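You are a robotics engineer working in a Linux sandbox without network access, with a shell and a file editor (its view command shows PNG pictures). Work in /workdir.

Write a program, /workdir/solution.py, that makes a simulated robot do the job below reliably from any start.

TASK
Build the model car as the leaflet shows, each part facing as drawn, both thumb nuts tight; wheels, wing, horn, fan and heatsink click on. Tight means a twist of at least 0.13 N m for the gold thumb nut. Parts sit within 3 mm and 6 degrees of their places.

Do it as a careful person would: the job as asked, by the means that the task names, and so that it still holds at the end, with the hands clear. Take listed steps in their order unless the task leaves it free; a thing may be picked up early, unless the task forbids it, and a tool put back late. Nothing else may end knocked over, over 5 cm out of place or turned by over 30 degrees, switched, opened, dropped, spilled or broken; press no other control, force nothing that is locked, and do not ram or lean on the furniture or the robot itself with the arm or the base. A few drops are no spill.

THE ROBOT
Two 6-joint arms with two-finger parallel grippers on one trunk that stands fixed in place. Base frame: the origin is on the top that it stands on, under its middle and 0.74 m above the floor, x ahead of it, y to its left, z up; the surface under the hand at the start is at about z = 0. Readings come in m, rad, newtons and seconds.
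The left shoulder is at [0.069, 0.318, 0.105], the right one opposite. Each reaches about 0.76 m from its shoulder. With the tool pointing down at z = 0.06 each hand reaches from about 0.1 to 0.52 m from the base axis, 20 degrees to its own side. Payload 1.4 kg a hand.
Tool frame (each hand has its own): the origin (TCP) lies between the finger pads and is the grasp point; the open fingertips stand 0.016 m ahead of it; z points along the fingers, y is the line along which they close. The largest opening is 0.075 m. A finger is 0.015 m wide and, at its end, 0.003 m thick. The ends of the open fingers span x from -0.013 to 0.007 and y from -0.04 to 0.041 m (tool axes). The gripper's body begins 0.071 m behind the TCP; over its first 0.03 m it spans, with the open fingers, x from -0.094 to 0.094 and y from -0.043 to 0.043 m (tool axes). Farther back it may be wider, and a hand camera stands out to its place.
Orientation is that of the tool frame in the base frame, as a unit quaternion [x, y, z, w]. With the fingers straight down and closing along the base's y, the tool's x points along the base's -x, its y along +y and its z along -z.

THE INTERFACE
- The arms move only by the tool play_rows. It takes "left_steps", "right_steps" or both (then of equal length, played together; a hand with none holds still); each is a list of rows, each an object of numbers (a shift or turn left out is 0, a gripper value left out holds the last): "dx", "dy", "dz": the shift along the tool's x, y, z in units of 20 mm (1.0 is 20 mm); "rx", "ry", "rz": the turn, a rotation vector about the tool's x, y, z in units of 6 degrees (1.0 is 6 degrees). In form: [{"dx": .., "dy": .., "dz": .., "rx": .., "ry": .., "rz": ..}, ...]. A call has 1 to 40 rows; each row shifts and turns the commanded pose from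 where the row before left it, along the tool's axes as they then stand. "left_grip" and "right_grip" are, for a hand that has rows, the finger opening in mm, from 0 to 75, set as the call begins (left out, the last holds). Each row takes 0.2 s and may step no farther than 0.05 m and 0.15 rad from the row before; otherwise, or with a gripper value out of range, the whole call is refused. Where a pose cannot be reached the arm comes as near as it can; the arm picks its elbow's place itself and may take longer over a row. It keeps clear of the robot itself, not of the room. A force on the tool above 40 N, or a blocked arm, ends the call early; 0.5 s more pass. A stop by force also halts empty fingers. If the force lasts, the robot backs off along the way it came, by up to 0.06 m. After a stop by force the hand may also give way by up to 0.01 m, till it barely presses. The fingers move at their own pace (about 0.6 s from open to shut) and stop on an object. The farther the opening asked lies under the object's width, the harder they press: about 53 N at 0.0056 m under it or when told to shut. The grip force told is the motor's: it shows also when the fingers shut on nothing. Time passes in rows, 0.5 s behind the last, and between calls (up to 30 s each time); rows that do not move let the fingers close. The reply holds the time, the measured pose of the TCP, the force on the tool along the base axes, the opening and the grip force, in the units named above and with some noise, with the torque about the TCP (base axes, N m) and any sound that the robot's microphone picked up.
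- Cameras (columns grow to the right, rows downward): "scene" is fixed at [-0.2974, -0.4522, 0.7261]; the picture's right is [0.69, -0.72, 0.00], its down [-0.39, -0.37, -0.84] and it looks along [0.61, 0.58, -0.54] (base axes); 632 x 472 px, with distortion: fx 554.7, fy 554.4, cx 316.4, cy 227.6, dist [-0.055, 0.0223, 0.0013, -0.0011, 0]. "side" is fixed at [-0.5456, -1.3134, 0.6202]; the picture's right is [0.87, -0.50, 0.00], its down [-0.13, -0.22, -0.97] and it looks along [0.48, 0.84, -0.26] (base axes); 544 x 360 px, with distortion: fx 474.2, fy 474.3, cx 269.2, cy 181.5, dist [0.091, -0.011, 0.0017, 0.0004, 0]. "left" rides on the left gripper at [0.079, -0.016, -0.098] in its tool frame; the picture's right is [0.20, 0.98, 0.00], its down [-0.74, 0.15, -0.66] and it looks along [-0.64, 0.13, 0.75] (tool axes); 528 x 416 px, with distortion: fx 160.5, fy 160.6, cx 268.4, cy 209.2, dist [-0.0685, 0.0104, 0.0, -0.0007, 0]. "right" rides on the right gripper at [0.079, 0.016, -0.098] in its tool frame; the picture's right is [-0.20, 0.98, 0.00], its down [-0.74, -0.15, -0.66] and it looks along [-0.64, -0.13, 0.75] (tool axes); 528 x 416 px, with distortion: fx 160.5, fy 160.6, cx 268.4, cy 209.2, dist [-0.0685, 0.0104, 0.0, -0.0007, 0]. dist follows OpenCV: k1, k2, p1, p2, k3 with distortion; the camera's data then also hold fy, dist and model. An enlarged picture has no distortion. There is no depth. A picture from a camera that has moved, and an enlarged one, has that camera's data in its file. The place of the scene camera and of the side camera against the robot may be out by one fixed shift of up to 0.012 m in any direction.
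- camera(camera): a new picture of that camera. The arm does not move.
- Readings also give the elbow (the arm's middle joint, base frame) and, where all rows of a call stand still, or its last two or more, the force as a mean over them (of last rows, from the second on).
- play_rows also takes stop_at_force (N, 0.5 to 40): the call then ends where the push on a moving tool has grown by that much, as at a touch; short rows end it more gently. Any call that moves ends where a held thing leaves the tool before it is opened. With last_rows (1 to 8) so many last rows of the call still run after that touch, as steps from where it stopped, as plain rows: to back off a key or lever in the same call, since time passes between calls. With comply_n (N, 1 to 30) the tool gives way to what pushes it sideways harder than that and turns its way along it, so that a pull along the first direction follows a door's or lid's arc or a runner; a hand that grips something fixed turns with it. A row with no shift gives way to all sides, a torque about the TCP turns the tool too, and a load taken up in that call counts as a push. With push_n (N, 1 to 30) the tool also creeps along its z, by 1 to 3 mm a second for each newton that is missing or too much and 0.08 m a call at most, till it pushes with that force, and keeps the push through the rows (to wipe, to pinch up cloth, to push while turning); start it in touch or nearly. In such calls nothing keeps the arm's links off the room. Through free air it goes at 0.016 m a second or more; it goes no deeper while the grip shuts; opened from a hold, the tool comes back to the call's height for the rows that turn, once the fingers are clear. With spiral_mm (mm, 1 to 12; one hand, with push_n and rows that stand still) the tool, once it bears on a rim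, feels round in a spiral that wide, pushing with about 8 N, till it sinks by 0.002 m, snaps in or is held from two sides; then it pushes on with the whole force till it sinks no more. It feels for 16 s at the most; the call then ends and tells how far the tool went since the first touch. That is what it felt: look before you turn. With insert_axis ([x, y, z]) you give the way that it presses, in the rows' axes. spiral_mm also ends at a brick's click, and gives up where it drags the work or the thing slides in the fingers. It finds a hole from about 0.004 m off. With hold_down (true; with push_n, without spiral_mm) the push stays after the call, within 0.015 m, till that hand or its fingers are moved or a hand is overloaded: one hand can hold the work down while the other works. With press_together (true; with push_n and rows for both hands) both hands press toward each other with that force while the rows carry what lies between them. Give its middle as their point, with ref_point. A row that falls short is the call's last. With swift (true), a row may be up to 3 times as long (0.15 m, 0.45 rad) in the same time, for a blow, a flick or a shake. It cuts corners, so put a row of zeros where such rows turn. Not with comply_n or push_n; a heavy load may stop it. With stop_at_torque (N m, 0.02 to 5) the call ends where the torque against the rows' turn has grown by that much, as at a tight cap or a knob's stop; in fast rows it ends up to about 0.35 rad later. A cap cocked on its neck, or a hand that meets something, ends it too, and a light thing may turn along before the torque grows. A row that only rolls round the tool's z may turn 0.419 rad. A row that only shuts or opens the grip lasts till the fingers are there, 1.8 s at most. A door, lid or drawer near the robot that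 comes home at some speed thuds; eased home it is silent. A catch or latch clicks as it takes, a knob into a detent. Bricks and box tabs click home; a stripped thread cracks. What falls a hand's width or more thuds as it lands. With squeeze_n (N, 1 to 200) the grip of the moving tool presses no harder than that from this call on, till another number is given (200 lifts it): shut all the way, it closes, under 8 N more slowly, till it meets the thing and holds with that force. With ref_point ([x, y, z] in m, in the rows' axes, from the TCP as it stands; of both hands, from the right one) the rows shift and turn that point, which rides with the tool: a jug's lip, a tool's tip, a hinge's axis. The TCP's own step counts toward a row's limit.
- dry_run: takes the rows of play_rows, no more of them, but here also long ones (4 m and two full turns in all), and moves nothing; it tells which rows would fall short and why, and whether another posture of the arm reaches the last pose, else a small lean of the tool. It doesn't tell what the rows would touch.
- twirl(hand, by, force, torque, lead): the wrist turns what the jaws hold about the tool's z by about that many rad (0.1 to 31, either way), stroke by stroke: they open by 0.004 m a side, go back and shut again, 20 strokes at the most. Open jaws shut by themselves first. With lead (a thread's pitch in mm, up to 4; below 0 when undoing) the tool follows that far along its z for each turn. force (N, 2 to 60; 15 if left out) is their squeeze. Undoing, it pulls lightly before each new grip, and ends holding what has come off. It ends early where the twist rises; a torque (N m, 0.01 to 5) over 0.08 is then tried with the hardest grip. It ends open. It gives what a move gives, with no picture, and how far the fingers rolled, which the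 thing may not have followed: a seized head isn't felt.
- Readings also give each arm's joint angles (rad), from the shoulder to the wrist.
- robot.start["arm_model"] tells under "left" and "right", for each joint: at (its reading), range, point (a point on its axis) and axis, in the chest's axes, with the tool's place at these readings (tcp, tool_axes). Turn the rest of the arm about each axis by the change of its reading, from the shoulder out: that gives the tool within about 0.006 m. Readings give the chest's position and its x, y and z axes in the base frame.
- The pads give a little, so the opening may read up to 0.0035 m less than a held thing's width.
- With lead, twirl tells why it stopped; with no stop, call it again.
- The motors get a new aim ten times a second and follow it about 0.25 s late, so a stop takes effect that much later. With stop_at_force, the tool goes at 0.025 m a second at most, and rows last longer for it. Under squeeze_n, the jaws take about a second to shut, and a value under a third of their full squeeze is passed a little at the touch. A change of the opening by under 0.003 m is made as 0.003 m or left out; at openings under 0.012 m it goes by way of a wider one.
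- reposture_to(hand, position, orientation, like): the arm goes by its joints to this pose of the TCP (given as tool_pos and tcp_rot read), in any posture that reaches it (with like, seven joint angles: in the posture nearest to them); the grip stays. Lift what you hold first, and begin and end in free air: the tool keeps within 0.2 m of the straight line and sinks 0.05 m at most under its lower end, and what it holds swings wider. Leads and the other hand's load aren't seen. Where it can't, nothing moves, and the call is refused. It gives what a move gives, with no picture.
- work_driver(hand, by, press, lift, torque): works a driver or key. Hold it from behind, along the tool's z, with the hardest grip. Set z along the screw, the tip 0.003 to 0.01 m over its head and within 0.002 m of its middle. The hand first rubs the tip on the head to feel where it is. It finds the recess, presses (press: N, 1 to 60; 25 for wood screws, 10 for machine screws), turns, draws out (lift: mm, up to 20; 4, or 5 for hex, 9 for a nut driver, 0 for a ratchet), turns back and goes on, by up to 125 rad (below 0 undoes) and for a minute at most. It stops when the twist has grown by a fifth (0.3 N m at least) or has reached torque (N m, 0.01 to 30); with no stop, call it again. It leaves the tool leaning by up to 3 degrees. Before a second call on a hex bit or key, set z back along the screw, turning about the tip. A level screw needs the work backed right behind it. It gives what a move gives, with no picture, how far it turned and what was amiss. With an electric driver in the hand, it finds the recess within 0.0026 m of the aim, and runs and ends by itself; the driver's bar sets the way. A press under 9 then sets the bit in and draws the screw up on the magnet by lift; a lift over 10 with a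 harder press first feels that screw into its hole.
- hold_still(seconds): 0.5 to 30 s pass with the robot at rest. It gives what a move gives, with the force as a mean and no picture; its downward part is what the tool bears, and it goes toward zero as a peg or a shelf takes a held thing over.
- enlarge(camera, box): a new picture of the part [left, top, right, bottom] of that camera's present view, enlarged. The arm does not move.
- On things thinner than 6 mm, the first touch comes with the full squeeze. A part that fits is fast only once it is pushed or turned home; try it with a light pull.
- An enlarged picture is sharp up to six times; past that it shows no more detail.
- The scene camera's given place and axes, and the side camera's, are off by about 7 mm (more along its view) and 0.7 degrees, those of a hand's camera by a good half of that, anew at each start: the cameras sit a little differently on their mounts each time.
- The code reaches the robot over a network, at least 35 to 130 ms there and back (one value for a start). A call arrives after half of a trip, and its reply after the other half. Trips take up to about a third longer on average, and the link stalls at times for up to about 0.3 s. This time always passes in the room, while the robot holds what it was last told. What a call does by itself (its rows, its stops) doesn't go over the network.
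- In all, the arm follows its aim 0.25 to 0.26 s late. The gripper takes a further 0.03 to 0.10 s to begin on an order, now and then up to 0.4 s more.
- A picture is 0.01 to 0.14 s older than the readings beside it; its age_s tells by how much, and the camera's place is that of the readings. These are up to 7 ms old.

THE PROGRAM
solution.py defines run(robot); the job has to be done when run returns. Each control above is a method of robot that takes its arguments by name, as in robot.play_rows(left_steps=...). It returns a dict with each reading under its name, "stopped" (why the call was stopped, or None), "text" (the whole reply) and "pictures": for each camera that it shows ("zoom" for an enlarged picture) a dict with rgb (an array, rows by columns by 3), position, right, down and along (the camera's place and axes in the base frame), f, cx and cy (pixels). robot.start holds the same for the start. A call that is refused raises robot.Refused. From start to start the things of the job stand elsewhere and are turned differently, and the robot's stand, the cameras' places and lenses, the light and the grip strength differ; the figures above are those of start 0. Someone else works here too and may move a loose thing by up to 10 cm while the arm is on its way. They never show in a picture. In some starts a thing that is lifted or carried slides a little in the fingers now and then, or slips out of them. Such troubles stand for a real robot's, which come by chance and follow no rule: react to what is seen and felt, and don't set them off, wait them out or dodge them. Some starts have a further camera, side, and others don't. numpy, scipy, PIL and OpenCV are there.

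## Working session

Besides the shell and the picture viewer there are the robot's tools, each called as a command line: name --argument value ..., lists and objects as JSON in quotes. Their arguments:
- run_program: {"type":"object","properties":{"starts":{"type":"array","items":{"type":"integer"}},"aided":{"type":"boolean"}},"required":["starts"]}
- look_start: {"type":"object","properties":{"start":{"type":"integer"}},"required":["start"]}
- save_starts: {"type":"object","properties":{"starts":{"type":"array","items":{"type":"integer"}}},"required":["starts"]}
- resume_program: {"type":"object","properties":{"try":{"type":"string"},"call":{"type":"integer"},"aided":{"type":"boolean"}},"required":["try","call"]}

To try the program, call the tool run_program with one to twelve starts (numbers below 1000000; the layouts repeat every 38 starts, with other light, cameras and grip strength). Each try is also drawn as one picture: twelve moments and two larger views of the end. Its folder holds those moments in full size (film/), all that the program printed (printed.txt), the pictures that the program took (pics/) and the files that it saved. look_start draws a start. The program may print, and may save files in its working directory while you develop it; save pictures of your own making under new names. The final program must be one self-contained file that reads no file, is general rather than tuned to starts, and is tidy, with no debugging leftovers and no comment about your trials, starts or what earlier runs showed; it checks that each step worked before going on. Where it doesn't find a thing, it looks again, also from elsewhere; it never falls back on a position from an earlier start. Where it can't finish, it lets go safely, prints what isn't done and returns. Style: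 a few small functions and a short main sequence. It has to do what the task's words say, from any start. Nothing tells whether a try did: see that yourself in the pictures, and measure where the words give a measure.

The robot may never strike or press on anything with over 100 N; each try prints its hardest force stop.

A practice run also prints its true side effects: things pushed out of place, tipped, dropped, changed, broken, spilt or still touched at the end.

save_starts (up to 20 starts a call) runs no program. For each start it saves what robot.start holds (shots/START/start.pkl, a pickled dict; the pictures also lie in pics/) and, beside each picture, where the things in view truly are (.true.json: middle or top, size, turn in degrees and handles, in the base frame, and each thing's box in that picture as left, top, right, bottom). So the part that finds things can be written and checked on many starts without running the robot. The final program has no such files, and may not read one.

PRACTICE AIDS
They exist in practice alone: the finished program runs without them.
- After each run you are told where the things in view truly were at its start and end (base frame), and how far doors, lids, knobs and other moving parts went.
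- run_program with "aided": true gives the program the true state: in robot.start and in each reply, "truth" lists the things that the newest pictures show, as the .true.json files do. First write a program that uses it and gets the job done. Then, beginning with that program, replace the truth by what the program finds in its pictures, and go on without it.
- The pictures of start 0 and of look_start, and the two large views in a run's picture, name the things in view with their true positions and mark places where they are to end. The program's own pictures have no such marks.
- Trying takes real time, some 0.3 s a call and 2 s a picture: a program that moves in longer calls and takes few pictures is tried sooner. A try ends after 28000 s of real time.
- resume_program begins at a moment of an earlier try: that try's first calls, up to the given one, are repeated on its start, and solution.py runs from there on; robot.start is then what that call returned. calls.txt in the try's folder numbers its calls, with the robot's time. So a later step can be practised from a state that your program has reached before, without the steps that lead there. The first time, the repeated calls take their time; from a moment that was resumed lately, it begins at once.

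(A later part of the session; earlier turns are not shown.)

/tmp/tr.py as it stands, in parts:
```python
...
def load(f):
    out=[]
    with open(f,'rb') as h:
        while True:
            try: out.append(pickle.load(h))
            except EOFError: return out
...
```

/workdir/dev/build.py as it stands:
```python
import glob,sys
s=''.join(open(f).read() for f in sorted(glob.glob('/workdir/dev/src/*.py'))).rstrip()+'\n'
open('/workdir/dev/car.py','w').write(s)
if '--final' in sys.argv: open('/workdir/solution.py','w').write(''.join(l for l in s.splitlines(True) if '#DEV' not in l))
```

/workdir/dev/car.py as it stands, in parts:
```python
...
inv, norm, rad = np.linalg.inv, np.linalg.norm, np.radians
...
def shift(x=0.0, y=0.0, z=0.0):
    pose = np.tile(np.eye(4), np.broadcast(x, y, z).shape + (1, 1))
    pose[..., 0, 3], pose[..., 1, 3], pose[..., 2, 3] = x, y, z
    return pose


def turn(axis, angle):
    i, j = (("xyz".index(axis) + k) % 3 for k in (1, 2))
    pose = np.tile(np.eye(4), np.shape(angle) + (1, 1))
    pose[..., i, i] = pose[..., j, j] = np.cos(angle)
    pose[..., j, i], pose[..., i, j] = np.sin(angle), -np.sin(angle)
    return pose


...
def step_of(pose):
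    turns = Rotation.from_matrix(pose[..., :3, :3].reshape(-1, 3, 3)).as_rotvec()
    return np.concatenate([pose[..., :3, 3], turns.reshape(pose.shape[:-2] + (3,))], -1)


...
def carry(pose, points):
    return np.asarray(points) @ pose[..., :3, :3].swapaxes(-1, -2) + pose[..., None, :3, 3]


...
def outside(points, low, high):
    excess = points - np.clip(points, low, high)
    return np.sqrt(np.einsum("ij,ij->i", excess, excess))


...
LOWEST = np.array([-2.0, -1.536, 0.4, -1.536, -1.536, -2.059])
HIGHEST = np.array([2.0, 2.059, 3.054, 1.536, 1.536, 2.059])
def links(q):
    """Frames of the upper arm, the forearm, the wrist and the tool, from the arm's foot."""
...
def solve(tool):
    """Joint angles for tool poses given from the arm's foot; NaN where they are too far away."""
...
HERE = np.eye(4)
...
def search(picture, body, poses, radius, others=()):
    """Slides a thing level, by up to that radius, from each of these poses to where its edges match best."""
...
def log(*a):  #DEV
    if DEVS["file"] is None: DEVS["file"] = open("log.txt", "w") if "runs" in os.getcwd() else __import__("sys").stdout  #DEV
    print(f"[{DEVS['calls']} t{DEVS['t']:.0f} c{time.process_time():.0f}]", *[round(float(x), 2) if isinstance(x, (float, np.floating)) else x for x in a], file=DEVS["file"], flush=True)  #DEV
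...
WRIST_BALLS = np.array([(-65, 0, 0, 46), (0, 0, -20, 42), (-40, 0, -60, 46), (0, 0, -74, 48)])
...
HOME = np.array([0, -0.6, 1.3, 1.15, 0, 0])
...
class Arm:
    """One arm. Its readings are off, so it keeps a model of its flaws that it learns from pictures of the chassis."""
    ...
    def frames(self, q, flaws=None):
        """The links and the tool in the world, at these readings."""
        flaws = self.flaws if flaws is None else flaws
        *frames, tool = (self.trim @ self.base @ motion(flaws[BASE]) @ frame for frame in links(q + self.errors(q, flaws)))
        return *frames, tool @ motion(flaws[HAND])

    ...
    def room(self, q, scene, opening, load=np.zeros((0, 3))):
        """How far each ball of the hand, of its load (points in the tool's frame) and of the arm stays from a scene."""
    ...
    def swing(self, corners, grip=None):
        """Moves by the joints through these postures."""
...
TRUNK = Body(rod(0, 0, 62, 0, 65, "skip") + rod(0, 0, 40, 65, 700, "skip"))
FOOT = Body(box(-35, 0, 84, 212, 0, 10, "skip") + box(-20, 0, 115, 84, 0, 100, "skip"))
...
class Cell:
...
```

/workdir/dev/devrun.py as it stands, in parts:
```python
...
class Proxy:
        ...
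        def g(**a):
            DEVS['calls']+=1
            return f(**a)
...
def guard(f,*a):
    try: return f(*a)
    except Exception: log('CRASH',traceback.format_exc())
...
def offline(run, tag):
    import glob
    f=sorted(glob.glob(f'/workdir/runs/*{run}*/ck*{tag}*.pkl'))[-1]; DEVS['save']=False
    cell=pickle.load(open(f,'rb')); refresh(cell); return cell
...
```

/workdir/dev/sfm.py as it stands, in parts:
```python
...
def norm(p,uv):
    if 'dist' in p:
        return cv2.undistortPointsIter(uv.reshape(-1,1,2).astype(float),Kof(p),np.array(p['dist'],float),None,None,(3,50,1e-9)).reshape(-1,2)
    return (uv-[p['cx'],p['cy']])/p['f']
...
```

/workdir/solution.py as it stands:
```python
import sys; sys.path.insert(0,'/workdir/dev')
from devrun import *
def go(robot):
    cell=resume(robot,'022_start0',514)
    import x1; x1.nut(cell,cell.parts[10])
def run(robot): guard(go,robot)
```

```bash
cd /workdir/dev/src; cat 80_plan.py 90_handle.py; cd ..; cat devrun.py x1.py res lg mv ed.py
```

```text
# ---------------------------------------------------------------- choosing grasps

class Stop:
    """A pose of a part, the way (shifts from that pose) by which it leaves or arrives, and what each grasp costs there."""

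    def __init__(self, cell, arm, part, pose, way, slack, wanted=True):
        self.arm, self.pose, self.way = arm, pose, np.array(way, float)
        tools = pose @ part.folds[:, None] @ part.grasps
        openings = np.broadcast_to(np.minimum(part.widths + slack, 75), tools.shape[:2])
        costs, scene = np.where(wanted, np.zeros(tools.shape[:2]), np.inf), cell.scene(arm, part)
        for offset in along(self.way, 12):
            live = np.isfinite(costs)
            q = arm.joints(shift(*offset) @ tools[live])
            cost, fine = np.full(len(q), np.inf), ~np.isnan(q[:, 0])
            if fine.any():
                q, opening = q[fine], openings[live][fine]
                room = arm.room(q, scene, opening)
                room = (room - np.where(np.arange(room.shape[1]) < arm.balls[:, 4].nonzero()[0].size, 0, 3)).min(1)
                cramped = np.exp((0.04 - np.minimum(q - LOWEST, HIGHEST - q)) / 0.06).sum(1)
                clear = (room > 0.5) & (arm.room(q, [(part.body, shift(*self.way[0]) @ pose)], opening).min(1) > 0)
                cost[fine] = np.where(clear, 6 / (np.abs(room) + 0.3) + 5 * cramped, np.inf)
            costs[live] = np.maximum(costs[live], cost)
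        self.costs, self.folds = costs.min(0), part.folds[costs.argmin(0)]


def along(way, spacing):
    return np.concatenate([way[:1]] + [np.linspace(a, b, 2 + int(norm(b - a) / spacing))[1:] for a, b in zip(way, way[1:])])


def ways_out(cell, arm, part, pose):
    """The ways by which a part can be taken off the bench: straight up, or else first sideways."""
    scene, skin = cell.scene(arm, part)[1:], carry(pose, part.skin)
    if part.slot is not None and gap(pose, part.slot)[0] < 8:
        return [[(0, 0, 0), (0, 0, 35)]]

    def free(way):
        room = clearance(scene, skin + along(np.array(way), 5)[:, None], 0)
        return room.min() > min(2, room[0].min() - 0.5)

    if free([(0, 0, 0), (0, 0, 40)]):
        return [[(0, 0, 0), (0, 0, 40)]]
    sides = [[[(0, 0, 0), (*far * side, 0), (*far * side, 40)] for far in range(10, 120, 10)] for side in turn("z", rad(range(0, 360, 20)))[:, :2, 0]]
    return sorted(filter(None, (next(filter(free, ways), None) for ways in sides)), key=lambda way: norm(way[1]))[:9]


def seat_way(part):
    return np.outer([part.drop, part.entry + 14], part.seat[:3, 2])


def cheapest(part, starts, ends):
    """The best of all moves between these stops: (cost, start, end, number of the grasp)."""
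    moves = [(start.costs + end.costs + part.awkward, start, end) for start in starts for end in ends if start.arm is end.arm]
    return min(((costs.min(), start, end, costs.argmin()) for costs, start, end in moves), key=lambda move: move[0], default=(np.inf,))


def plan(cell, part):
    """The next move for a part: to its seat if that goes well with one grasp, or else to a better place on the bench."""
    if part.slot is None:
        part.pose = shift(*part.pose[:2, 3]) @ turn("z", np.arctan2(part.pose[1, 0], part.pose[0, 0]))
    starts = [Stop(cell, arm, part, part.pose, way, 8) for arm in cell.arms for way in ways_out(cell, arm, part, part.pose)]
    ends = [Stop(cell, arm, part, part.seat, seat_way(part), 5, part.final) for arm in cell.arms]
    best = cheapest(part, starts, ends)
    ideal = min((end.costs + part.awkward).min() for end in ends)
    total, draw = best[0], cell.random.normal
    log("  direct", part.name, best[0], "ideal", ideal, np.array([min((s.costs + part.awkward).min() for s in starts if s.arm is a) for a in cell.arms if starts]))  #DEV
    for attempt in range(400 * np.isfinite(ideal)):
        if total < ideal + 6 + attempt / 12 and (attempt == 0 or attempt > 25):
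            break
        spot = cell.mounts @ shift(draw(290, 90), cell.random.choice([-230, 0, 0, 230]) + draw(0, 90))
        pose = spot @ turn("z", cell.random.uniform(0, 2 * np.pi)) @ shift(*-part.body.middle[:2])
        if abs(pose[0, 3] + 40) > 330 or clearance(cell.scene(cell.arms[0], part)[1:], carry(pose, part.skin), 0, 30.0).min() < 30:
            continue
        stops = [Stop(cell, arm, part, pose, [(0, 0, 0), (0, 0, 30)], 14,
                      np.isfinite([stop.costs for stop in starts + ends if stop.arm is arm]).any(0)) for arm in cell.arms]
        move = cheapest(part, starts, stops)
        if move[0] / 2 + cheapest(part, stops, ends)[0] + 3 < total:
            total, best = move[0] / 2 + cheapest(part, stops, ends)[0] + 3, move
    if not np.isfinite(total):
        raise Trouble(f"no grasp takes the {part.name} to its seat")
    log("  plan", part.name, best[1].arm.name, "total", total, "seat" if best[2].pose is part.seat else best[2].pose[:2, 3], "way", best[1].way[-1], "width", part.widths[best[3]], "tilt", np.degrees(np.arccos(-part.grasps[best[3]][2, 2])), "awk", part.awkward[best[3]], best[1].costs[best[3]], best[2].costs[best[3]])  #DEV
    return best[1:]


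# ---------------------------------------------------------------- taking and placing

def look_at(cell, arm, part):
    """Finds a part anew in a close picture; one that has been moved is searched for on the bench."""
    picture, others = arm.picture(part.middle, 12 + 1.1 * min(part.body.radius, 55)), cell.view(arm, part)
    bare_bench(picture, others)
    guesses = [part.pose] + [pose for _, pose in search(picture, part.body, [part.pose], 10, others)]
    fits = [fit(picture, part.body, guess, spread(3, 3, 2, 0.4, 0.4, 3), others, (3, 2, 1)) for guess in guesses]
    found = [(share * likeness(picture, part, pose, others), pose) for pose, _, share in fits]
    if part.slot is None:
        found.append(recognise(picture, part, part.middle, 10, others, -0.03))
    match, pose = max(found, key=lambda entry: entry[0])
    log("  look", part.name, np.array([f[0] for f in found]), step_of(inv(part.pose) @ pose) * DEG, "at", step_of(pose) * DEG); show("look " + part.name, picture, part.body, pose, others)  #DEV
    if match < 0.3:
        part.pose = None
        raise Trouble(f"the {part.name} is not where it was")
    part.pose = min(pose @ part.folds, key=lambda folded: gap(folded, part.pose)[1])


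def look_in_hand(cell, arm, picture, doubt):
    """Finds how the hand holds its load."""
    part, tool = arm.load, picture.pose @ inv(arm.mount)
    guess, into_part = tool @ inv(arm.grasp), adjoint(arm.grasp)
    others = cell.view(arm, part)
    pose, _, share = fit(picture, part.body, guess, into_part @ doubt @ into_part.T, others, (4, 2, 1))
    log("  in hand", share, step_of(inv(tool) @ pose @ arm.grasp) * DEG); show("hand " + part.name, picture, part.body, pose, others)  #DEV
    arm.grasp = inv(pose) @ tool
    return share


def centred(grasp, planned):
    """A grasp as the closing fingers leave it: they square the part up and bring it to their middle."""
    return planned @ motion(step_of(inv(planned) @ grasp) * (1, 0, 1, 0, 1, 0))


def pick(cell, part, stop, number):
    """Takes a part off the bench by one of its grasps."""
    arm, grasp, width = stop.arm, stop.folds[number] @ part.grasps[number], part.widths[number]
    offsets = along(stop.way, 3)
    postures, scene = arm.joints(shift(*offsets.T) @ part.pose @ grasp), cell.scene(arm, part)
    opening = max(np.minimum(width + np.array([24, 18, 13, 8]), 75), key=lambda wide: min(4, arm.room(postures, scene[1:], wide).min()))
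    clear = np.min([arm.room(postures, [(part.body, part.pose)], max(0, width + more)).min(1) for more in (-12, -4, 4)], 0) > 4
    near = offsets[np.argmax(clear) if clear.any() else -1]
    cell.approach(arm, shift(*offsets[-1]) @ part.pose @ grasp, (0, 0, 1), opening)
    look_at(cell, arm, part)
    if max(gap(part.pose, stop.pose)) > 12:
        raise Trouble(f"the {part.name} has been moved")
    for offset in [*stop.way[-2:0:-1], near]:
        arm.slide(shift(*offset) @ part.pose @ grasp)
    look_at(cell, arm, part)
    arm.settle(shift(*near) @ part.pose @ grasp, 1.2, 4, unit(near))
    arm.slide(part.pose @ grasp, 5)
    arm.settle(part.pose @ grasp, 1, 2, (0, 0, 0))
    arm.grip(0)
    log("  gripped", arm.width, "of", width, "opening", opening, "near", near, (arm.tool - part.pose @ grasp)[:3, 3])  #DEV
    if not width - 4 < arm.width < width + 2:
        arm.grip(opening)
        arm.slide(shift(z=40) @ arm.tool)
        raise Trouble(f"the fingers missed the {part.name}")
    arm.load, arm.grasp = part, centred(inv(part.pose) @ arm.tool, grasp)
    start = arm.tool
    for offset in stop.way[1:]:
        arm.slide(shift(*offset) @ start)
    look_in_hand(cell, arm, arm.picture(carry(arm.tool @ inv(arm.grasp), [part.body.middle])[0], 12 + 1.1 * min(part.body.radius, 55)),
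                 spread(1.5, 0.5, 1.5, 0.7, 2, 0.7))


def press(arm, direction, force, **options):
    """Creeps along a direction of the world till the tool pushes with that force."""
    ahead = links(arm.line(shift(*direction) @ arm.tool, 10)[-1])[3]
    axis = unit((inv(arm.command) @ (ahead - links(arm.posture)[3]))[:3, 3])
    before = arm.tool  #DEV
    arm.play([solve(arm.command)] * 3, push_n=force, insert_axis=list(axis), **options)
    log("  pressed", force, options, "moved", (arm.tool - before)[:3, 3], "F", arm.reply[arm.name + "_contact_force"])  #DEV
    return arm.reply.get("heard")


def measure(cell, arm, target):
    """Looks at the load and the car in one picture; tells how the load lies off a pose."""
    if gap(arm.command, arm.reading)[0] > 3 or norm(arm.reply[arm.name + "_contact_force"]) > 7:
        arm.restate(arm.reading)
    picture = arm.picture(target[:3, 3] + target[:3, 2] * arm.load.entry, 70)
    cell.sight(arm, picture)
    look_in_hand(cell, arm, picture, spread(0.7, 0.3, 0.7, 0.5, 1, 0.5))
    return step_of(inv(target) @ arm.tool @ inv(arm.grasp))


def place(cell, part, stop, number):
    arm, target = stop.arm, stop.pose @ stop.folds[number]
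    turned = min(part.folds, key=lambda fold: gap(fold @ arm.grasp, part.grasps[number])[1])
    arm.grasp = turned @ arm.grasp
    up = unit(stop.way[-1])
    cell.withdraw(arm, (0, 0, 1))
    cell.approach(arm, shift(*stop.way[-1]) @ target @ arm.grasp, up)
    if stop.pose is part.seat:
        checkpoint(cell, "over " + part.name)  #DEV
        for attempt in range(3):
            for height, within in (part.entry + 6, 1.5), (part.entry + 2.5, 0.5):
                measure(cell, arm, target)
                arm.slide(shift(*up * height) @ target @ arm.grasp, 5)
                arm.settle(shift(*up * height) @ target @ arm.grasp, within, free=up)
            log("  aligned", step_of(inv(target) @ arm.tool @ inv(arm.grasp)) * DEG)  #DEV
            arm.slide(shift(*up * (part.drop - 1)) @ target @ arm.grasp, 2)
            off = step_of(inv(target) @ arm.tool @ inv(arm.grasp))
            log("  lowered", off * DEG, arm.reply[arm.name + "_contact_force"])  #DEV
            press(arm, -up, 5)
            off = measure(cell, arm, target)
            log("  pushed", off * DEG)  #DEV
            if off[2] > max(part.entry - 3, 2.5):
                press(arm, -up, 5, spiral_mm=3)
                off = measure(cell, arm, target)
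                log("  spiralled", off * DEG)  #DEV
            if part.push > 10 and off[2] < max(part.entry - 1, 2.5):
                for force in 12, 17, 22, 26, 30, 30:
                    if press(arm, -up, force):
                        break
                off = measure(cell, arm, target)
                log("  clicked", off * DEG)  #DEV
            arm.restate(arm.reading)
            if off[2] < max(part.entry - 3, 2.5) or attempt == 2:
                break
            arm.slide(shift(*stop.way[-1]) @ arm.tool)
    else:
        arm.slide(shift(z=4) @ target @ arm.grasp)
        press(arm, -up, 3)
        arm.restate(arm.reading)
    log("  ended", step_of(inv(target) @ arm.tool @ inv(arm.grasp)) * DEG, arm.reply[arm.name + "_contact_force"])  #DEV
    arm.grip(part.widths[number] + 6)
    arm.load, part.pose = None, target
    arm.slide(shift(*stop.way[-1]) @ arm.tool)
    if stop.pose is part.seat:
        picture = arm.picture(part.middle, 70)
        cell.sight(arm, picture)
        pose, _, share = fit(picture, part.body, target, spread(1, 1, 2, 2, 2, 2), cell.view(arm, part), (3, 2, 1))
        log("  SEATED", part.name, share, step_of(inv(target) @ pose) * DEG); show("seated " + part.name, picture, part.body, pose, cell.view(arm, part))  #DEV
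        part.fitted = True
    cell.withdraw(arm, up)


def install(cell, part):
    for _ in range(4):
        try:
            if part.pose is None:
                survey(cell, [part])
            start, end, number = plan(cell, part)
            pick(cell, part, start, number)
            place(cell, part, end, number)
        except Trouble as trouble:
            log("TROUBLE", trouble)  #DEV
            if any(arm.load for arm in cell.arms):
                raise
            cell.withdraw(cell.busy, (0, 0, 1))
        if part.fitted:
            checkpoint(cell, "done " + part.name)  #DEV
            return
"""Dev harness: counts calls, saves and restores checkpoints."""
import sys, pickle, traceback, os
sys.path.insert(0,'/workdir/dev')
import car
from car import *
class Proxy:
    def __init__(s, robot): s._r=robot; s.start=robot.start; s.Refused=robot.Refused
    def __getattr__(s, k):
        if k.startswith('_'): raise AttributeError(k)
        f=getattr(s._r,k)
        def g(**a):
            DEVS['calls']+=1
            return f(**a)
        return g
    def __reduce__(s): return (type(None),())
def resume(robot, run, call):
    import glob
    f=glob.glob(f'/workdir/runs/{run}/ck{call:04d}_*.pkl')[0]
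    cell=pickle.load(open(f,'rb')); cell.robot=Proxy(robot); DEVS['calls']=call
    refresh(cell)
    for a in cell.arms:
        a.robot=cell.robot; old=a.tool; a.take(robot.start)
    return cell
def guard(f,*a):
    try: return f(*a)
    except Exception: log('CRASH',traceback.format_exc())
def startno(): return int(os.getcwd().split('start')[-1].split('_')[0])
def compare(cell):
    from mock import truth
    T=truth(startno())
    for p in cell.parts:
        if p.slot is not None: continue
        c=[t for t in T if t.name==p.name and t.pose is not None]
        if p.pose is None: log('CMP',p.name,'MISSING',[t.pose[:2,3] for t in c]); continue
        if not c: log('CMP',p.name,'no truth',p.pose[:3,3]); continue
        t=min(c,key=lambda t:norm(t.middle-p.middle)); log('CMP',p.name,p.middle-t.middle,gap(p.pose@p.folds,t.pose)[1].min())
def offline(run, tag):
    import glob
    f=sorted(glob.glob(f'/workdir/runs/*{run}*/ck*{tag}*.pkl'))[-1]; DEVS['save']=False
    cell=pickle.load(open(f,'rb')); refresh(cell); return cell
def refresh(cell):
    for p,n in zip(cell.parts,kit()):
        for k,v in n.__dict__.items():
            if k not in p.__dict__ or k not in ('pose','fitted','home'): setattr(p,k,v)
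def why(cell,arm,part,pose,way,slack=8,top=6,wanted=None):
    G=(pose@part.folds[:,None]@part.grasps); W=np.broadcast_to(part.widths,G.shape[:2]); m=np.ones(G.shape[:2],bool)&(True if wanted is None else wanted); G=G[m]; W=np.minimum(W[m]+slack,75)
    Q=np.array([arm.joints(shift(*o)@G) for o in along(np.array(way,float),12)]); ok=~np.isnan(Q[...,0]).any(0); print(arm.name,'reachable at 0:',(~np.isnan(Q[0,:,0])).sum(),'all way:',ok.sum(),'of',len(G))
    if not ok.any(): return
    sc=cell.scene(arm,part); Q=Q[:,ok]; G=G[ok]; W=W[ok]; R=np.array([arm.room(q,sc,W) for q in Q]); nf=arm.balls[:,4].nonzero()[0].size; R[...,nf:]-=3; best=R.min((0,2))
    names={id(TABLE):'TABLE',id(CHASSIS):'CHASSIS',id(RACKS):'RACKS',id(ROOM):'ROOM',id(TRUNK):'TRUNK',id(FOOT):'FOOT'}
    for i in np.argsort(-best)[:top]:
        k,b=np.unravel_index(R[:,i].argmin(),R[:,i].shape); r=[arm.room(Q[k,i],[e],W[i])[b] for e in sc]; e=sc[np.argmin(r)]
        print('  room',best[i].round(1),'tilt',np.degrees(np.arccos(-G[i,2,2])).round(),'step',k,'ball',b,'finger' if b<nf else arm.balls[b,:3] if b<len(arm.balls) else 'arm',('SELF' if arm.room(Q[k,i],[],W[i])[b]<=min(r) else names.get(id(e[0]),getattr(e[0],'name','other'))),np.degrees(Q[k,i]).round(),'own',arm.room(Q[0,i],[(part.body,pose)],W[i]).min().round(1))
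from devrun import *
def nut(cell,part):
    while True:
        start,stop,number=plan(cell,part); pick(cell,part,start,number); arm=stop.arm; up=np.array([0,0,1.])
        if stop.pose is part.seat: break
        place(cell,part,stop,number)
    T=shift(z=25)@part.seat@part.folds; q=arm.joints(T@arm.grasp); log(np.degrees(q[:,5]))
    target=(part.seat@part.folds)[np.nanargmin(q[:,5]+10*(q[:,5]<-1.8))]
    cell.withdraw(arm,up); cell.approach(arm,shift(z=25)@target@arm.grasp,up)
    for height, within in (part.entry + 6, 1.5), (part.entry + 2.5, 0.5):
        measure(cell, arm, target)
        arm.slide(shift(*up * height) @ target @ arm.grasp, 5)
        arm.settle(shift(*up * height) @ target @ arm.grasp, within, free=up)
    arm.slide(shift(z=6) @ target @ arm.grasp, 2); press(arm,-up,4); log('on',measure(cell,arm,target)*DEG)
    checkpoint(cell,'on nut')
    P=arm.tool@inv(arm.grasp); qs=arm.joints(shift(z=-2)@P@turn('z',-rad(np.arange(6,200,6)))@arm.grasp); qs=qs[~np.isnan(qs[:,0])]
    arm.play(qs); log('turned',len(qs),measure(cell,arm,target)*DEG,arm.reply['left_ft_torque'])
    arm.grip(30); arm.load=None; part.pose=shift(z=8)@target
    def see():
        pic=arm.picture(part.middle,45); cell.sight(arm,pic); ot=cell.view(arm,part)
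        r=[fit(pic,part.body,shift(z=z)@part.seat,spread(.3,.3,3,.5,.5,1),ot,(2,1)) for z in (0,4,8,12)]; pose,_,sh=max(r,key=lambda x:x[2]); part.pose=pose
        log('nut at',sh,step_of(inv(part.seat)@pose)*DEG); show('nut',pic,part.body,pose,ot)
    see()
    for i in range(6):
        T=part.pose@part.folds@shift(z=19.5)@turn('y',np.pi); q=arm.joints(T); T=T[np.nanargmin(np.abs(q[:,5]))]; T[:3,:3]=(turn('z',np.arctan2(-T[1,0],-T[0,0]))@turn('y',np.pi))[:3,:3]
        arm.slide(T); arm.settle(T,.8)
        r=cell.robot.twirl(hand=arm.name,by=20,force=15,torque=.2,lead=.8); arm.take(r); note_reply(arm,{}); log('tw',(arm.tool-T)[:3,3],np.degrees(arm.q),arm.width,{k:v for k,v in r.items() if not k.startswith(('left','right','chest','text'))}); arm.restate(arm.reading); see()
        if part.pose[2,3]-part.seat[2,3]<.8: break
    cell.withdraw(arm,up)
#!/bin/bash
# res run tag from to : writes a solution.py that resumes at a checkpoint; prints try and call
d=$(ls -d /workdir/runs/*$1* | tail -1); f=$(ls $d/ck*$2*.pkl | tail -${N:-1} | head -1); n=$((10#$(basename $f | cut -c3-6)))
cat > /workdir/solution.py <<F
import sys; sys.path.insert(0,'/workdir/dev')
from devrun import *
def go(robot):
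    cell=resume(robot,'$(basename $d)',$n)
    $3
def run(robot): guard(go,robot)
F
echo $(basename $d) $n
#!/bin/bash
# lg [run] : log without the survey noise
d=${1:-$(ls -d /workdir/runs/* | tail -1)}; [ -d "$d" ] || d=$(ls -d /workdir/runs/*$1* | tail -1)
grep -v "suspect\|\] view \|sight \|direct \|CMP" $d/log.txt | sed 's/  */ /g; s/\[ /[/g' | cut -c1-${W:-190}
#!/bin/bash
# mv run cols scale n n n ... : montage of numbered pictures
d=$(ls -d /workdir/runs/*$1* | tail -1); c=$2; s=$3; shift 3; f=""
for n in "$@"; do f="$f $(ls $d/v$(printf %03d $n)_*.jpg)"; done
python3 /workdir/dev/mont.py /tmp/a.png $c $s $f
def sub(f,a,b,n=1):
    import glob
    f=glob.glob('/workdir/dev/src/'+f+'*')[0]
    s=open(f).read(); assert s.count(a)>=1,(f,a); assert n==0 or s.count(a)==1,('many',f,a); open(f,'w').write(s.replace(a,b))
def between(f,a,b,new):
    """replaces from a up to (not including) b"""
    import glob
    f=glob.glob('/workdir/dev/src/'+f+'*')[0]
    s=open(f).read(); i=s.index(a); j=len(s) if b is None else s.index(b,i+1); open(f,'w').write(s[:i]+new+s[j:])
```

```bash
cd /workdir; export OMP_NUM_THREADS=1; python3 dev/build.py; dev/res 022 done_strap "import x1; x1.nut(cell,cell.parts[10])"; ls runs/022_start0 | head -80; ls runs/003_start0/pics
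```

```text
022_start0 514
calls.txt
ck0259_over_fan.pkl
ck0310_done_fan.pkl
ck0341_over_horn.pkl
ck0362_done_horn.pkl
ck0399_over_heatsink.pkl
ck0455_done_heatsink.pkl
ck0470_over_bumper.pkl
ck0484_done_bumper.pkl
ck0499_over_strap.pkl
ck0514_done_strap.pkl
film
film.png
log.txt
pics
printed.txt
solution.py
trace.pkl
v001_look_fan.jpg
v001_look_fan.pkl
v002_look_fan.jpg
v002_look_fan.pkl
v003_hand_fan.jpg
v003_hand_fan.pkl
v004_hand_fan.jpg
v004_hand_fan.pkl
v005_hand_fan.jpg
v005_hand_fan.pkl
v006_hand_fan.jpg
v006_hand_fan.pkl
v007_hand_fan.jpg
v007_hand_fan.pkl
v008_hand_fan.jpg
v008_hand_fan.pkl
v009_hand_fan.jpg
v009_hand_fan.pkl
v010_hand_fan.jpg
v010_hand_fan.pkl
v011_hand_fan.jpg
v011_hand_fan.pkl
v012_hand_fan.jpg
v012_hand_fan.pkl
v013_hand_fan.jpg
v013_hand_fan.pkl
v014_hand_fan.jpg
v014_hand_fan.pkl
v015_hand_fan.jpg
v015_hand_fan.pkl
v016_seated_fan.jpg
v016_seated_fan.pkl
v017_look_horn.jpg
v017_look_horn.pkl
v018_look_horn.jpg
v018_look_horn.pkl
v019_hand_horn.jpg
v019_hand_horn.pkl
v020_look_horn.jpg
v020_look_horn.pkl
v021_look_horn.jpg
v021_look_horn.pkl
v022_hand_horn.jpg
v022_hand_horn.pkl
v023_hand_horn.jpg
v023_hand_horn.pkl
v024_hand_horn.jpg
v024_hand_horn.pkl
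v025_hand_horn.jpg
v025_hand_horn.pkl
v026_hand_horn.jpg
v026_hand_horn.pkl
v027_seated_horn.jpg
v027_seated_horn.pkl
v028_look_heatsink.jpg
v028_look_heatsink.pkl
v029_look_heatsink.jpg
v029_look_heatsink.pkl
v030_look_heatsink.jpg
v030_look_heatsink.pkl
v031_hand_heatsink.jpg
v031_hand_heatsink.pkl
000_left.json
000_left.png
000_right.json
000_right.png
000_scene.json
000_scene.png
000_side.json
000_side.png
001_zoom.json
001_zoom.png
002_zoom.json
002_zoom.png
003_zoom.json
003_zoom.png
004_zoom.json
004_zoom.png
005_zoom.json
005_zoom.png
006_zoom.json
006_zoom.png
007_zoom.json
007_zoom.png
008_zoom.json
008_zoom.png
009_zoom.json
009_zoom.png
010_zoom.json
010_zoom.png
```

View /workdir/start0/pics/000_scene.png

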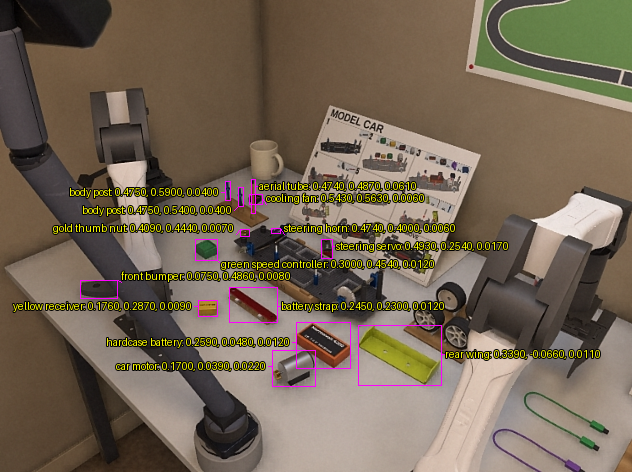

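resume_program --try "022_start0" --call 514

```text
start 0: the program ran to its end; ended at 705 s after 1 calls; force stops 0; side effects: none; picture: runs/025_start0/film.png
truly, at the start (base frame, m): car motor middle [0.17, 0.039, 0.022], turned -103.0 degrees; steering servo middle [0.493, 0.254, 0.017], turned -130.0 degrees; yellow receiver middle [0.176, 0.287, 0.009], turned 139.0 degrees; green speed controller middle [0.3, 0.454, 0.012], turned -92.0 degrees; hardcase battery middle [0.259, 0.048, 0.012], turned -89.0 degrees; battery strap middle [0.245, 0.23, 0.012], turned -90.0 degrees; front bumper middle [0.075, 0.486, 0.008], turned 56.0 degrees; body post middle [0.475, 0.59, 0.04], turned -90.0 degrees; body post middle [0.475, 0.54, 0.04], turned -90.0 degrees; aerial tube middle [0.474, 0.487, 0.061], turned -90.0 degrees; motor heatsink middle [0.477, -0.203, 0.009], turned -142.0 degrees; steering horn middle [0.474, 0.4, 0.006], turned 89.0 degrees; cooling fan middle [0.543, 0.563, 0.006], turned 17.0 degrees; gold thumb nut middle [0.123, 0.357, 0.007], turned -25.0 degrees; gold thumb nut middle [0.409, 0.444, 0.007], turned -63.0 degrees; rear wing middle [0.339, -0.066, 0.011], turned 3.0 degrees
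truly, at the end (base frame, m): car motor middle [0.385, 0.103, 0.055], turned -90.0 degrees; steering servo middle [0.421, 0.298, 0.05], turned -90.0 degrees; yellow receiver middle [0.421, 0.244, 0.042], turned 90.0 degrees; green speed controller middle [0.422, 0.187, 0.045], turned 90.0 degrees; hardcase battery middle [0.362, 0.222, 0.045], turned -90.0 degrees; battery strap middle [0.362, 0.222, 0.059], turned -90.0 degrees; front bumper middle [0.39, 0.393, 0.041], turned -90.0 degrees; body post middle [0.475, 0.59, 0.04], turned -90.0 degrees; body post middle [0.475, 0.54, 0.04], turned -90.0 degrees; aerial tube middle [0.474, 0.487, 0.061], turned -90.0 degrees; motor heatsink middle [0.398, 0.104, 0.08], turned -90.0 degrees; steering horn middle [0.413, 0.308, 0.067], turned -89.0 degrees; cooling fan middle [0.421, 0.187, 0.06], turned 0.0 degrees; rear wing middle [0.339, -0.066, 0.011], turned 3.0 degrees; car wheel middle [0.44, -0.061, 0.034], turned -90.0 degrees; car wheel middle [0.52, -0.061, 0.034], turned -90.0 degrees
```

```bash
cd /workdir; W=400 dev/lg
```

```text
[514 t0 c2] plan thumb nut left total 8.16 [-129.5 -248.04] way [0. 0. 40.] width 22 tilt 24.0 awk 1.91 1.33 1.07
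[515 t705 c3] NOTE left None ["left hand out of reach, approached as far as the arm can: row 32 (row 32: the arm would meet the robot's body; short by 0.006 m and 0.017 rad)"] F [-1.2, 5.0, 1.1]
[515 t705 c3] CRASH Traceback (most recent call last):
 File "/workdir/dev/devrun.py", line 25, in guard
 try: return f(*a)
 ~^^^^
 File "solution.py", line 5, in go
 import x1; x1.nut(cell,cell.parts[10])
 ~~~~~~^^^^^^^^^^^^^^^^^^^^^
 File "/workdir/dev/x1.py", line 4, in nut
 start,stop,number=plan(cell,part); pick(cell,part,start,number); arm=stop.arm; up=np.array([0,0,1.])
 ~~~~^^^^^^^^^^^^^^^^^^^^^^^^
 File "/workdir/dev/car.py", line 1214, in pick
 cell.approach(arm, shift(*offsets[-1]) @ part.pose @ grasp, (0, 0, 1), opening)
 ~~~~~~~~~~~~~^^^^^^^^^^^^^^^^^^^^^^^^^^^^^^^^^^^^^^^^^^^^^^^^^^^^^^^^^^^^^^^^^^
 File "/workdir/dev/car.py", line 883, in approach
 self.travel(arm, arm.joints(start), opening)
 ~~~~~~~~~~~^^^^^^^^^^^^^^^^^^^^^^^^^^^^^^^^^
 File "/workdir/dev/car.py", line 869, in travel
 arm.swing(self.route(arm, goal, width, extra), opening)
 ~~~~~~~~~^^^^^^^^^^^^^^^^^^^^^^^^^^^^^^^^^^^^^^^^^^^^^^
 File "/workdir/dev/car.py", line 739, in swing
 raise Trouble(f"the {self.name} arm was stopped on its way")
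car.Trouble: the left arm was stopped on its way
```

```bash
cd /workdir; cat > solution.py <<'F'
import sys; sys.path.insert(0,'/workdir/dev')
from devrun import *
def go(robot):
    cell=Cell(Proxy(robot)); arm=cell.arms[0]
    for a in cell.arms: a.swing([a.q + rad([0, -12, -2, 0, 0, 0]), np.r_[a.q[0], HOME[1:]], HOME], 40)
    rng=np.random.default_rng(1); out=[]
    while len(out)<260:
        r=rng.uniform(30,170); a=rng.uniform(-2,2); x,y=r*np.cos(a),r*np.sin(a)
        if len(out)>=200: r=rng.uniform(60,170); a=rng.uniform(-.7,2.4); x,y=r*np.cos(a)-69,r*np.sin(a)-318
        T=shift(x,y,rng.uniform(5,60)-105)@turn('z',rng.uniform(0,7))@turn('y',np.pi+rng.uniform(0,1))@turn('z',rng.uniform(0,7))
        q=solve(T)
        if not ((q>LOWEST+.02)&(q<HIGHEST-.02)).all(): continue
        m=np.r_[q[0],0.5,1.4,1.0,0,0] if len(out)<200 else np.r_[q[0],-0.4,1.8,1.3,q[4],q[5]]
        Q=np.r_[np.linspace(HOME,m,5)[1:],m+np.outer(np.r_[.15,.3,.45,np.linspace(.55,1,33)],q-m)]
        P=links(Q)[3]; steps=step_of(inv(np.r_[[arm.command],P[:-1]])@P)/np.repeat([20,rad(6)],3)
        rows=[dict(zip(("dx","dy","dz","rx","ry","rz"),map(float,s))) for s in steps]
        try: t=robot.dry_run(left_steps=rows)
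        except robot.Refused as e: log('ref',e); out.append((Q,None)); continue
        out.append((Q,t['text']))
        if len(out)<8: log({k:v for k,v in t.items() if not k.startswith(('left_','right_','chest'))})
    pickle.dump(out,open('dry.pkl','wb'))
def run(robot): guard(go,robot)
F
```

```text
(no output)
```

run_program --starts '[0]'

```text
start 0: the program ran to its end; ended at 28 s after 264 calls; force stops 0; side effects: none; picture: runs/026_start0/film.png
truly, at the start (base frame, m): car motor middle [0.17, 0.039, 0.022], turned -103.0 degrees; steering servo middle [0.493, 0.254, 0.017], turned -130.0 degrees; yellow receiver middle [0.176, 0.287, 0.009], turned 139.0 degrees; green speed controller middle [0.3, 0.454, 0.012], turned -92.0 degrees; hardcase battery middle [0.259, 0.048, 0.012], turned -89.0 degrees; battery strap middle [0.245, 0.23, 0.012], turned -90.0 degrees; front bumper middle [0.075, 0.486, 0.008], turned 56.0 degrees; body post middle [0.475, 0.59, 0.04], turned -90.0 degrees; body post middle [0.475, 0.54, 0.04], turned -90.0 degrees; aerial tube middle [0.474, 0.487, 0.061], turned -90.0 degrees; motor heatsink middle [0.477, -0.203, 0.009], turned -142.0 degrees; steering horn middle [0.474, 0.4, 0.006], turned 89.0 degrees; cooling fan middle [0.543, 0.563, 0.006], turned 17.0 degrees; gold thumb nut middle [0.123, 0.357, 0.007], turned -25.0 degrees; gold thumb nut middle [0.409, 0.444, 0.007], turned -63.0 degrees; rear wing middle [0.339, -0.066, 0.011], turned 3.0 degrees
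truly, at the end (base frame, m): car motor middle [0.17, 0.039, 0.022], turned -103.0 degrees; steering servo middle [0.493, 0.254, 0.017], turned -130.0 degrees; yellow receiver middle [0.176, 0.287, 0.009], turned 139.0 degrees; green speed controller middle [0.3, 0.454, 0.012], turned -92.0 degrees; hardcase battery middle [0.259, 0.048, 0.012], turned -89.0 degrees; battery strap middle [0.245, 0.23, 0.012], turned -90.0 degrees; front bumper middle [0.075, 0.486, 0.008], turned 56.0 degrees; body post middle [0.475, 0.59, 0.04], turned -90.0 degrees; body post middle [0.475, 0.54, 0.04], turned -90.0 degrees; aerial tube middle [0.474, 0.487, 0.061], turned -90.0 degrees; motor heatsink middle [0.477, -0.203, 0.009], turned -142.0 degrees; steering horn middle [0.474, 0.4, 0.006], turned 89.0 degrees; cooling fan middle [0.543, 0.563, 0.006], turned 17.0 degrees; gold thumb nut middle [0.123, 0.357, 0.007], turned -25.0 degrees; gold thumb nut middle [0.409, 0.444, 0.007], turned -63.0 degrees; rear wing middle [0.339, -0.066, 0.011], turned 3.0 degrees
```

```bash
cd /workdir; W=700 dev/lg | head -12
```

```text
[4 t11 c1] {'stopped': None, 'text': "left hand would fall short: row 30, 31, 32, 33, 34, 35, 36, 37, 38, 39, 40 (row 30: the arm would meet the robot's body; short by 0.004 m and 0.017 rad; no clear posture reaches the last pose from here)", 'left hand would fall short': "row 30, 31, 32, 33, 34, 35, 36, 37, 38, 39, 40 (row 30: the arm would meet the robot's body; short by 0.004 m and 0.017 rad; no clear posture reaches the last pose from here)", 'pictures': {}}
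[4 t11 c1] {'stopped': None, 'text': "left hand would fall short: row 26, 27, 28, 29, 30, 31, 32, 33, 34, 35, 36, 37, 38, 39, 40 (row 26: the arm would meet the robot's body; short by 0.004 m and 0.0 rad; no clear posture reaches the last pose from here)", 'left hand would fall short': "row 26, 27, 28, 29, 30, 31, 32, 33, 34, 35, 36, 37, 38, 39, 40 (row 26: the arm would meet the robot's body; short by 0.004 m and 0.0 rad; no clear posture reaches the last pose from here)", 'pictures': {}}
[4 t11 c1] {'stopped': None, 'text': "left hand would fall short: row 18, 19, 20, 21, 22, 23, 24, 25, 26, 27, 28, 29, 30, 31, 32, 33, 34, 35, 36, 37, 38, 39, 40 (row 18: the arm would meet the robot's body; short by 0.007 m and 0.017 rad; no clear posture reaches the last pose from here)", 'left hand would fall short': "row 18, 19, 20, 21, 22, 23, 24, 25, 26, 27, 28, 29, 30, 31, 32, 33, 34, 35, 36, 37, 38, 39, 40 (row 18: the arm would meet the robot's body; short by 0.007 m and 0.017 rad; no clear posture reaches the last pose from here)", 'pictures': {}}
[4 t11 c1] {'stopped': None, 'text': 'every row is in reach', 'every row is in reach': '', 'pictures': {}}
[4 t11 c1] {'stopped': None, 'text': "left hand would fall short: row 36, 37, 38, 39, 40 (row 36: the arm would meet the robot's body; short by 0.007 m and 0.017 rad; no clear posture reaches the last pose from here)", 'left hand would fall short': "row 36, 37, 38, 39, 40 (row 36: the arm would meet the robot's body; short by 0.007 m and 0.017 rad; no clear posture reaches the last pose from here)", 'pictures': {}}
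[4 t11 c1] {'stopped': None, 'text': "left hand would fall short: row 36, 37, 38, 39, 40 (row 36: the arm would meet the robot's body; short by 0.004 m and 0.0 rad; no clear posture reaches the last pose from here)", 'left hand would fall short': "row 36, 37, 38, 39, 40 (row 36: the arm would meet the robot's body; short by 0.004 m and 0.0 rad; no clear posture reaches the last pose from here)", 'pictures': {}}
[4 t11 c1] {'stopped': None, 'text': "left hand would fall short: row 6, 7, 8, 9, 10, 11, 12, 13, 14, 15, 16, 17, 18, 19, 20, 21, 22, 23, 24, 25, 26, 27, 28, 29, 30, 31, 32, 33, 34, 35, 36, 37, 38, 39, 40 (row 6: the arm would meet the robot's body; short by 0.023 m and 0.052 rad; no clear posture reaches the last pose from here)", 'left hand would fall short': "row 6, 7, 8, 9, 10, 11, 12, 13, 14, 15, 16, 17, 18, 19, 20, 21, 22, 23, 24, 25, 26, 27, 28, 29, 30, 31, 32, 33, 34, 35, 36, 37, 38, 39, 40 (row 6: the arm would meet the robot's body; short by 0.023 m and 0.052 rad; no clear posture reaches the last pose from here)", 'pictures': {}}
```

```bash
cd /workdir/dev; export OMP_NUM_THREADS=1; cat > t10.py <<'F'
from devrun import *
import re
cell=offline('022','done_strap'); arm=cell.arms[0]; arm.flaws=arm.flaws*0; arm.trim=HERE; arm.base=arm.foot; cell.mounts=HERE; Arm.errors=staticmethod(lambda q,f:0*q)
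out=pickle.load(open('../runs/026_start0/dry.pkl','rb'))
good=[];bad=[]
for i,(Q,t) in enumerate(out):
    if t is None: continue
    m=re.search(r'short: row (\d+)',t); k=int(m[1])-1 if m else 40
    if k<8: continue
    if m and 'body' not in t: print(t[-150:]); continue
    good.append((i,Q[k-1]))
    if m: bad.append((i,Q[k]))
G=np.array([g[1] for g in good]); B=np.array([b[1] for b in bad]); gi=np.array([g[0] for g in good]); bi=np.array([b[0] for b in bad])
pickle.dump((G,B,gi,bi),open('dry.pkl','wb'))
sc=[(TRUNK,HERE),(FOOT,arm.foot@shift(z=-105))]
def desc(q):
    r=[arm.room(q,s,40) for s in ([],sc[:1],sc[1:])]; k=np.argmin([x.min()+1e-3*j for j,x in enumerate(r)]); b=r[k].argmin()
    return round(r[k].min()),['self','trunk','foot'][k],b
print(len(G),len(B))
for nm,X,I in (('good',G,gi),('bad',B,bi)):
    for sel in (I<200,I>=200):
        d=sorted(desc(q) for q in X[sel]); print(nm,np.percentile([x[0] for x in d],[0,5,25,50,75,95,100]))
        if nm=='bad': print([(x[0],x[1],tuple(arm.balls[x[2],:3].round().astype(int).tolist()) if x[2]<len(arm.balls) else int(x[2])) for x in d[::-1][:25]])
F
python3 t10.py
```

```text
219 136
good [-9.  -3.6  6.  15.  20.  20.  20. ]
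good [-70.   -48.35 -22.5   -4.    20.    20.    20.  ]
bad [-10.  -8.   1.   8.  17.  20.  20.]
[(20, 'trunk', 75), (20, 'self', (-1, 2, 14)), (20, 'self', (-1, 2, 14)), (20, 'self', (-1, 2, 14)), (20, 'self', (-1, 2, 14)), (20, 'self', (-1, 2, 14)), (20, 'self', (-1, 2, 14)), (20, 'self', (-1, 2, 14)), (20, 'self', (-1, 2, 14)), (20, 'self', (-1, 2, 14)), (20, 'self', (-1, 2, 14)), (20, 'self', (-1, 2, 14)), (20, 'self', (-1, 2, 14)), (20, 'self', (-1, 2, 14)), (20, 'self', (-1, 2, 14)), (20, 'self', (-1, 2, 14)), (20, 'self', (-1, 2, 14)), (20, 'self', (-1, 2, 14)), (20, 'self', (-1, 2, 14)), (20, 'self', (-1, 2, 14)), (20, 'self', (-1, 2, 14)), (20, 'self', (-1, 2, 14)), (20, 'self', (-1, 2, 14)), (20, 'self', (-1, 2, 14)), (20, 'self', (-1, 2, 14))]
bad [-69.  -59.  -41.  -31.  -15.  -11.5  -9. ]
[(-9, 'trunk', (-54, -13, -50)), (-14, 'trunk', (-54, -13, -50)), (-14, 'trunk', (-33, -7, -23)), (-16, 'trunk', (5, 2, 14)), (-21, 'trunk', 75), (-31, 'trunk', 78), (-32, 'trunk', 77), (-35, 'trunk', (83, -15, -103)), (-47, 'trunk', 75), (-49, 'trunk', 77), (-69, 'trunk', 75)]
```

```bash
cd /workdir/dev; export OMP_NUM_THREADS=1; cat >> t10.py <<'F'
print()
def near(q):
    upper,fore,wrist,tool=arm.frames(q); hand=arm.balls[:,:3]+40*np.outer(arm.balls[:,4],(0,1,0)); c=np.r_[carry(tool,hand),carry(wrist,WRIST_BALLS[:,:3])]; r=np.r_[arm.balls[:,3],WRIST_BALLS[:,3]]
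    l=carry(inv(upper),c); d=l.copy(); d[:,2]-=np.clip(l[:,2],-30,UPPER); k=(norm(d,axis=1)-r).argmin()
    return round(norm(d[k])-r[k]),'f' if k<len(r)-21 else k-len(r),l[k].round().astype(int)
for q in B[bi<200]:
    if desc(q)[0]>=14: print(np.degrees(q).round().astype(int),*near(q))
F
python3 t10.py | tail -45
```

```text
good [-9.  -3.6  6.  15.  20.  20.  20. ]
good [-70.   -48.35 -22.5   -4.    20.    20.    20.  ]
bad [-10.  -8.   1.   8.  17.  20.  20.]
[(20, 'trunk', 75), (20, 'self', (-1, 2, 14)), (20, 'self', (-1, 2, 14)), (20, 'self', (-1, 2, 14)), (20, 'self', (-1, 2, 14)), (20, 'self', (-1, 2, 14)), (20, 'self', (-1, 2, 14)), (20, 'self', (-1, 2, 14)), (20, 'self', (-1, 2, 14)), (20, 'self', (-1, 2, 14)), (20, 'self', (-1, 2, 14)), (20, 'self', (-1, 2, 14)), (20, 'self', (-1, 2, 14)), (20, 'self', (-1, 2, 14)), (20, 'self', (-1, 2, 14)), (20, 'self', (-1, 2, 14)), (20, 'self', (-1, 2, 14)), (20, 'self', (-1, 2, 14)), (20, 'self', (-1, 2, 14)), (20, 'self', (-1, 2, 14)), (20, 'self', (-1, 2, 14)), (20, 'self', (-1, 2, 14)), (20, 'self', (-1, 2, 14)), (20, 'self', (-1, 2, 14)), (20, 'self', (-1, 2, 14))]
bad [-69.  -59.  -41.  -31.  -15.  -11.5  -9. ]
[(-9, 'trunk', (-54, -13, -50)), (-14, 'trunk', (-54, -13, -50)), (-14, 'trunk', (-33, -7, -23)), (-16, 'trunk', (5, 2, 14)), (-21, 'trunk', 75), (-31, 'trunk', 78), (-32, 'trunk', 77), (-35, 'trunk', (83, -15, -103)), (-47, 'trunk', 75), (-49, 'trunk', 77), (-69, 'trunk', 75)]

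[ 97 -29 144  67 -15 -98] 58 f [ 67   2 -50]
[-67  10 129  72  10  -7] 56 -7 [ 66 -42  77]
[-74 -25 144  64  14  89] 63 f [ 69  12 -56]
[ 88 -17 136  73  20  86] 71 f [ 80  -6 -38]
[-66 -29 138  69   3 -43] 62 f [ 70 -15 -37]
[-88 -21 135  73 -19 -65] 67 f [ 71  19 -39]
[ 40  21 131  73 -15  48] 96 f [101  39   1]
[-73  16 124  75   2  13] 50 -7 [71 12 88]
[101 -34 154  57  24 -94] 33 -19 [ 42  -5 -59]
[ 76  22 118  85  -8 -40] 98 f [100   9 -13]
[-85 -17 139  71 -21 -40] 58 -7 [ 48 -63  18]
[-23   2 135  79  28  79] 66 f [ 65 -32 -29]
[-36 -17 139  69  20 -28] 66 f [ 72 -30 -21]
[ 93  13 136  69  13 -84] 95 f [106 -14 -28]
[-63 -28 152  56  31 -61] 60 -13 [ 63 -43 -46]
[ -57  -25  144   69   -4 -103] 48 f [ 58  10 -39]
[ 29 -10 139  75  -5  78] 60 f [ 68   7 -33]
[ 25 -32 158  53 -37  53] 47 -15 [ 37  47 -56]
[ 43 -26 139  76  -2  89] 52 f [ 61   5 -31]
[ 73  17 139  60  20  -7] 49 -7 [ 50 -51  44]
[-72 -21 142  58  11 -30] 73 f [ 80 -14 -53]
[-46 -30 147  66   0 -82] 47 f [ 55  -2 -50]
[ 85  -6 134  78   5 -66] 70 f [ 70 -28 -38]
[-76  -7 130  72   5 -21] 75 -7 [ 72 -65  72]
[ 49 -30 144  71  -9  88] 46 f [ 57   7 -36]
[-62 -61 164  42  11  61] 39 -12 [ 12  -2 -86]
[112 -34 147  58   3 -52] 55 f [ 57 -19 -58]
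[-79 -27 142  62   1  37] 53 -7 [41 62 27]
[108 -22 140  65   4 -43] 67 f [ 78 -12 -35]
[-38   5 146  53 -37  21] 49 -7 [33 62 34]
[ 80 -21 147  50   0  48] 74 -12 [ 88   6 -53]
[-22  16 138  69  26 -41] 84 -10 [ 94 -40   4]
[ 14  -3 149  60 -21  49] 54 -12 [ 60  40 -30]
[106 -37 156  45   9 -65] 59 -10 [ 56 -34 -72]
[-79 -21 139  63   1 -35] 74 f [ 86   1 -38]
[-62 -14 146  56  25 -38] 73 -10 [ 83 -37 -34]
[ 68 -26 137  72  -4  53] 62 f [ 62  29 -40]
[104  17 123  79  20  69] 106 f [104 -25 -43]
```

```bash
cd /workdir/dev; export OMP_NUM_THREADS=1; cat > t11.py <<'F'
from devrun import *
import re
from scipy.optimize import minimize, differential_evolution
cell=offline('022','done_strap'); arm=cell.arms[0]
G,B,gi,bi=pickle.load(open('dry.pkl','rb')); G=G[gi<200]; B=B[bi<200]
def balls(q,op):
    upper,fore,wrist,tool=links(q); hand=arm.balls[:,:3]+op*np.outer(arm.balls[:,4],(0,1,0)); c=np.concatenate([carry(tool,hand),carry(wrist,WRIST_BALLS[:,:3])],1)
    return c+(0,0,105),carry(inv(upper),c)
r=np.r_[arm.balls[:,3],WRIST_BALLS[:,3]]
for op in (40,75):
  cg,ug=balls(G,op); cb,ub=balls(B,op)
  def room(c,u,p):
    a=outside(c.reshape(-1,3),np.array([-90,-p[0],-50]),np.array([p[1],p[0],p[2]])).reshape(c.shape[:2])-p[3]
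    b=np.hypot(np.maximum(norm(c[...,:2],axis=-1)-p[4],0),np.maximum(c[...,2]-p[5],0))-p[3]
    e=outside(u.reshape(-1,3),np.array([-30,-p[6],-20]),np.array([p[7],p[6],264])).reshape(c.shape[:2])-p[3]
    return (np.minimum(np.minimum(a,b),e)-r).min(1)
  def cost(p): return np.minimum(np.maximum(-room(cg,ug,p),0),15).sum()+np.minimum(np.maximum(room(cb,ub,p),0),15).sum()
  res=differential_evolution(cost,[(20,120),(0,70),(0,100),(0,50),(10,80),(20,140),(5,50),(5,50)],maxiter=40,popsize=8,seed=0,polish=False)
  print(op,res.x.round(),res.fun); print(np.percentile(room(cg,ug,res.x),[0,5,25,50]),np.percentile(room(cb,ub,res.x),[0,25,50,75,95,100]))
F
time python3 t11.py
```

```text
40 [105.  25.  60.   2.  42. 118.  17.  34.] 328.61173701676995
[-11.22  -5.94   0.02   4.54] [-14.83  -4.26  -1.35   1.38   6.36  21.56]
75 [ 81.  12.  49.  12.  16. 108.  20.  16.] 461.80362506186646
[-15.04  -6.33  -0.12   5.22] [-15.72  -5.46  -1.38   3.36  11.11  17.39]
real	0m22.041s
user	0m21.299s
sys	0m0.179s
```

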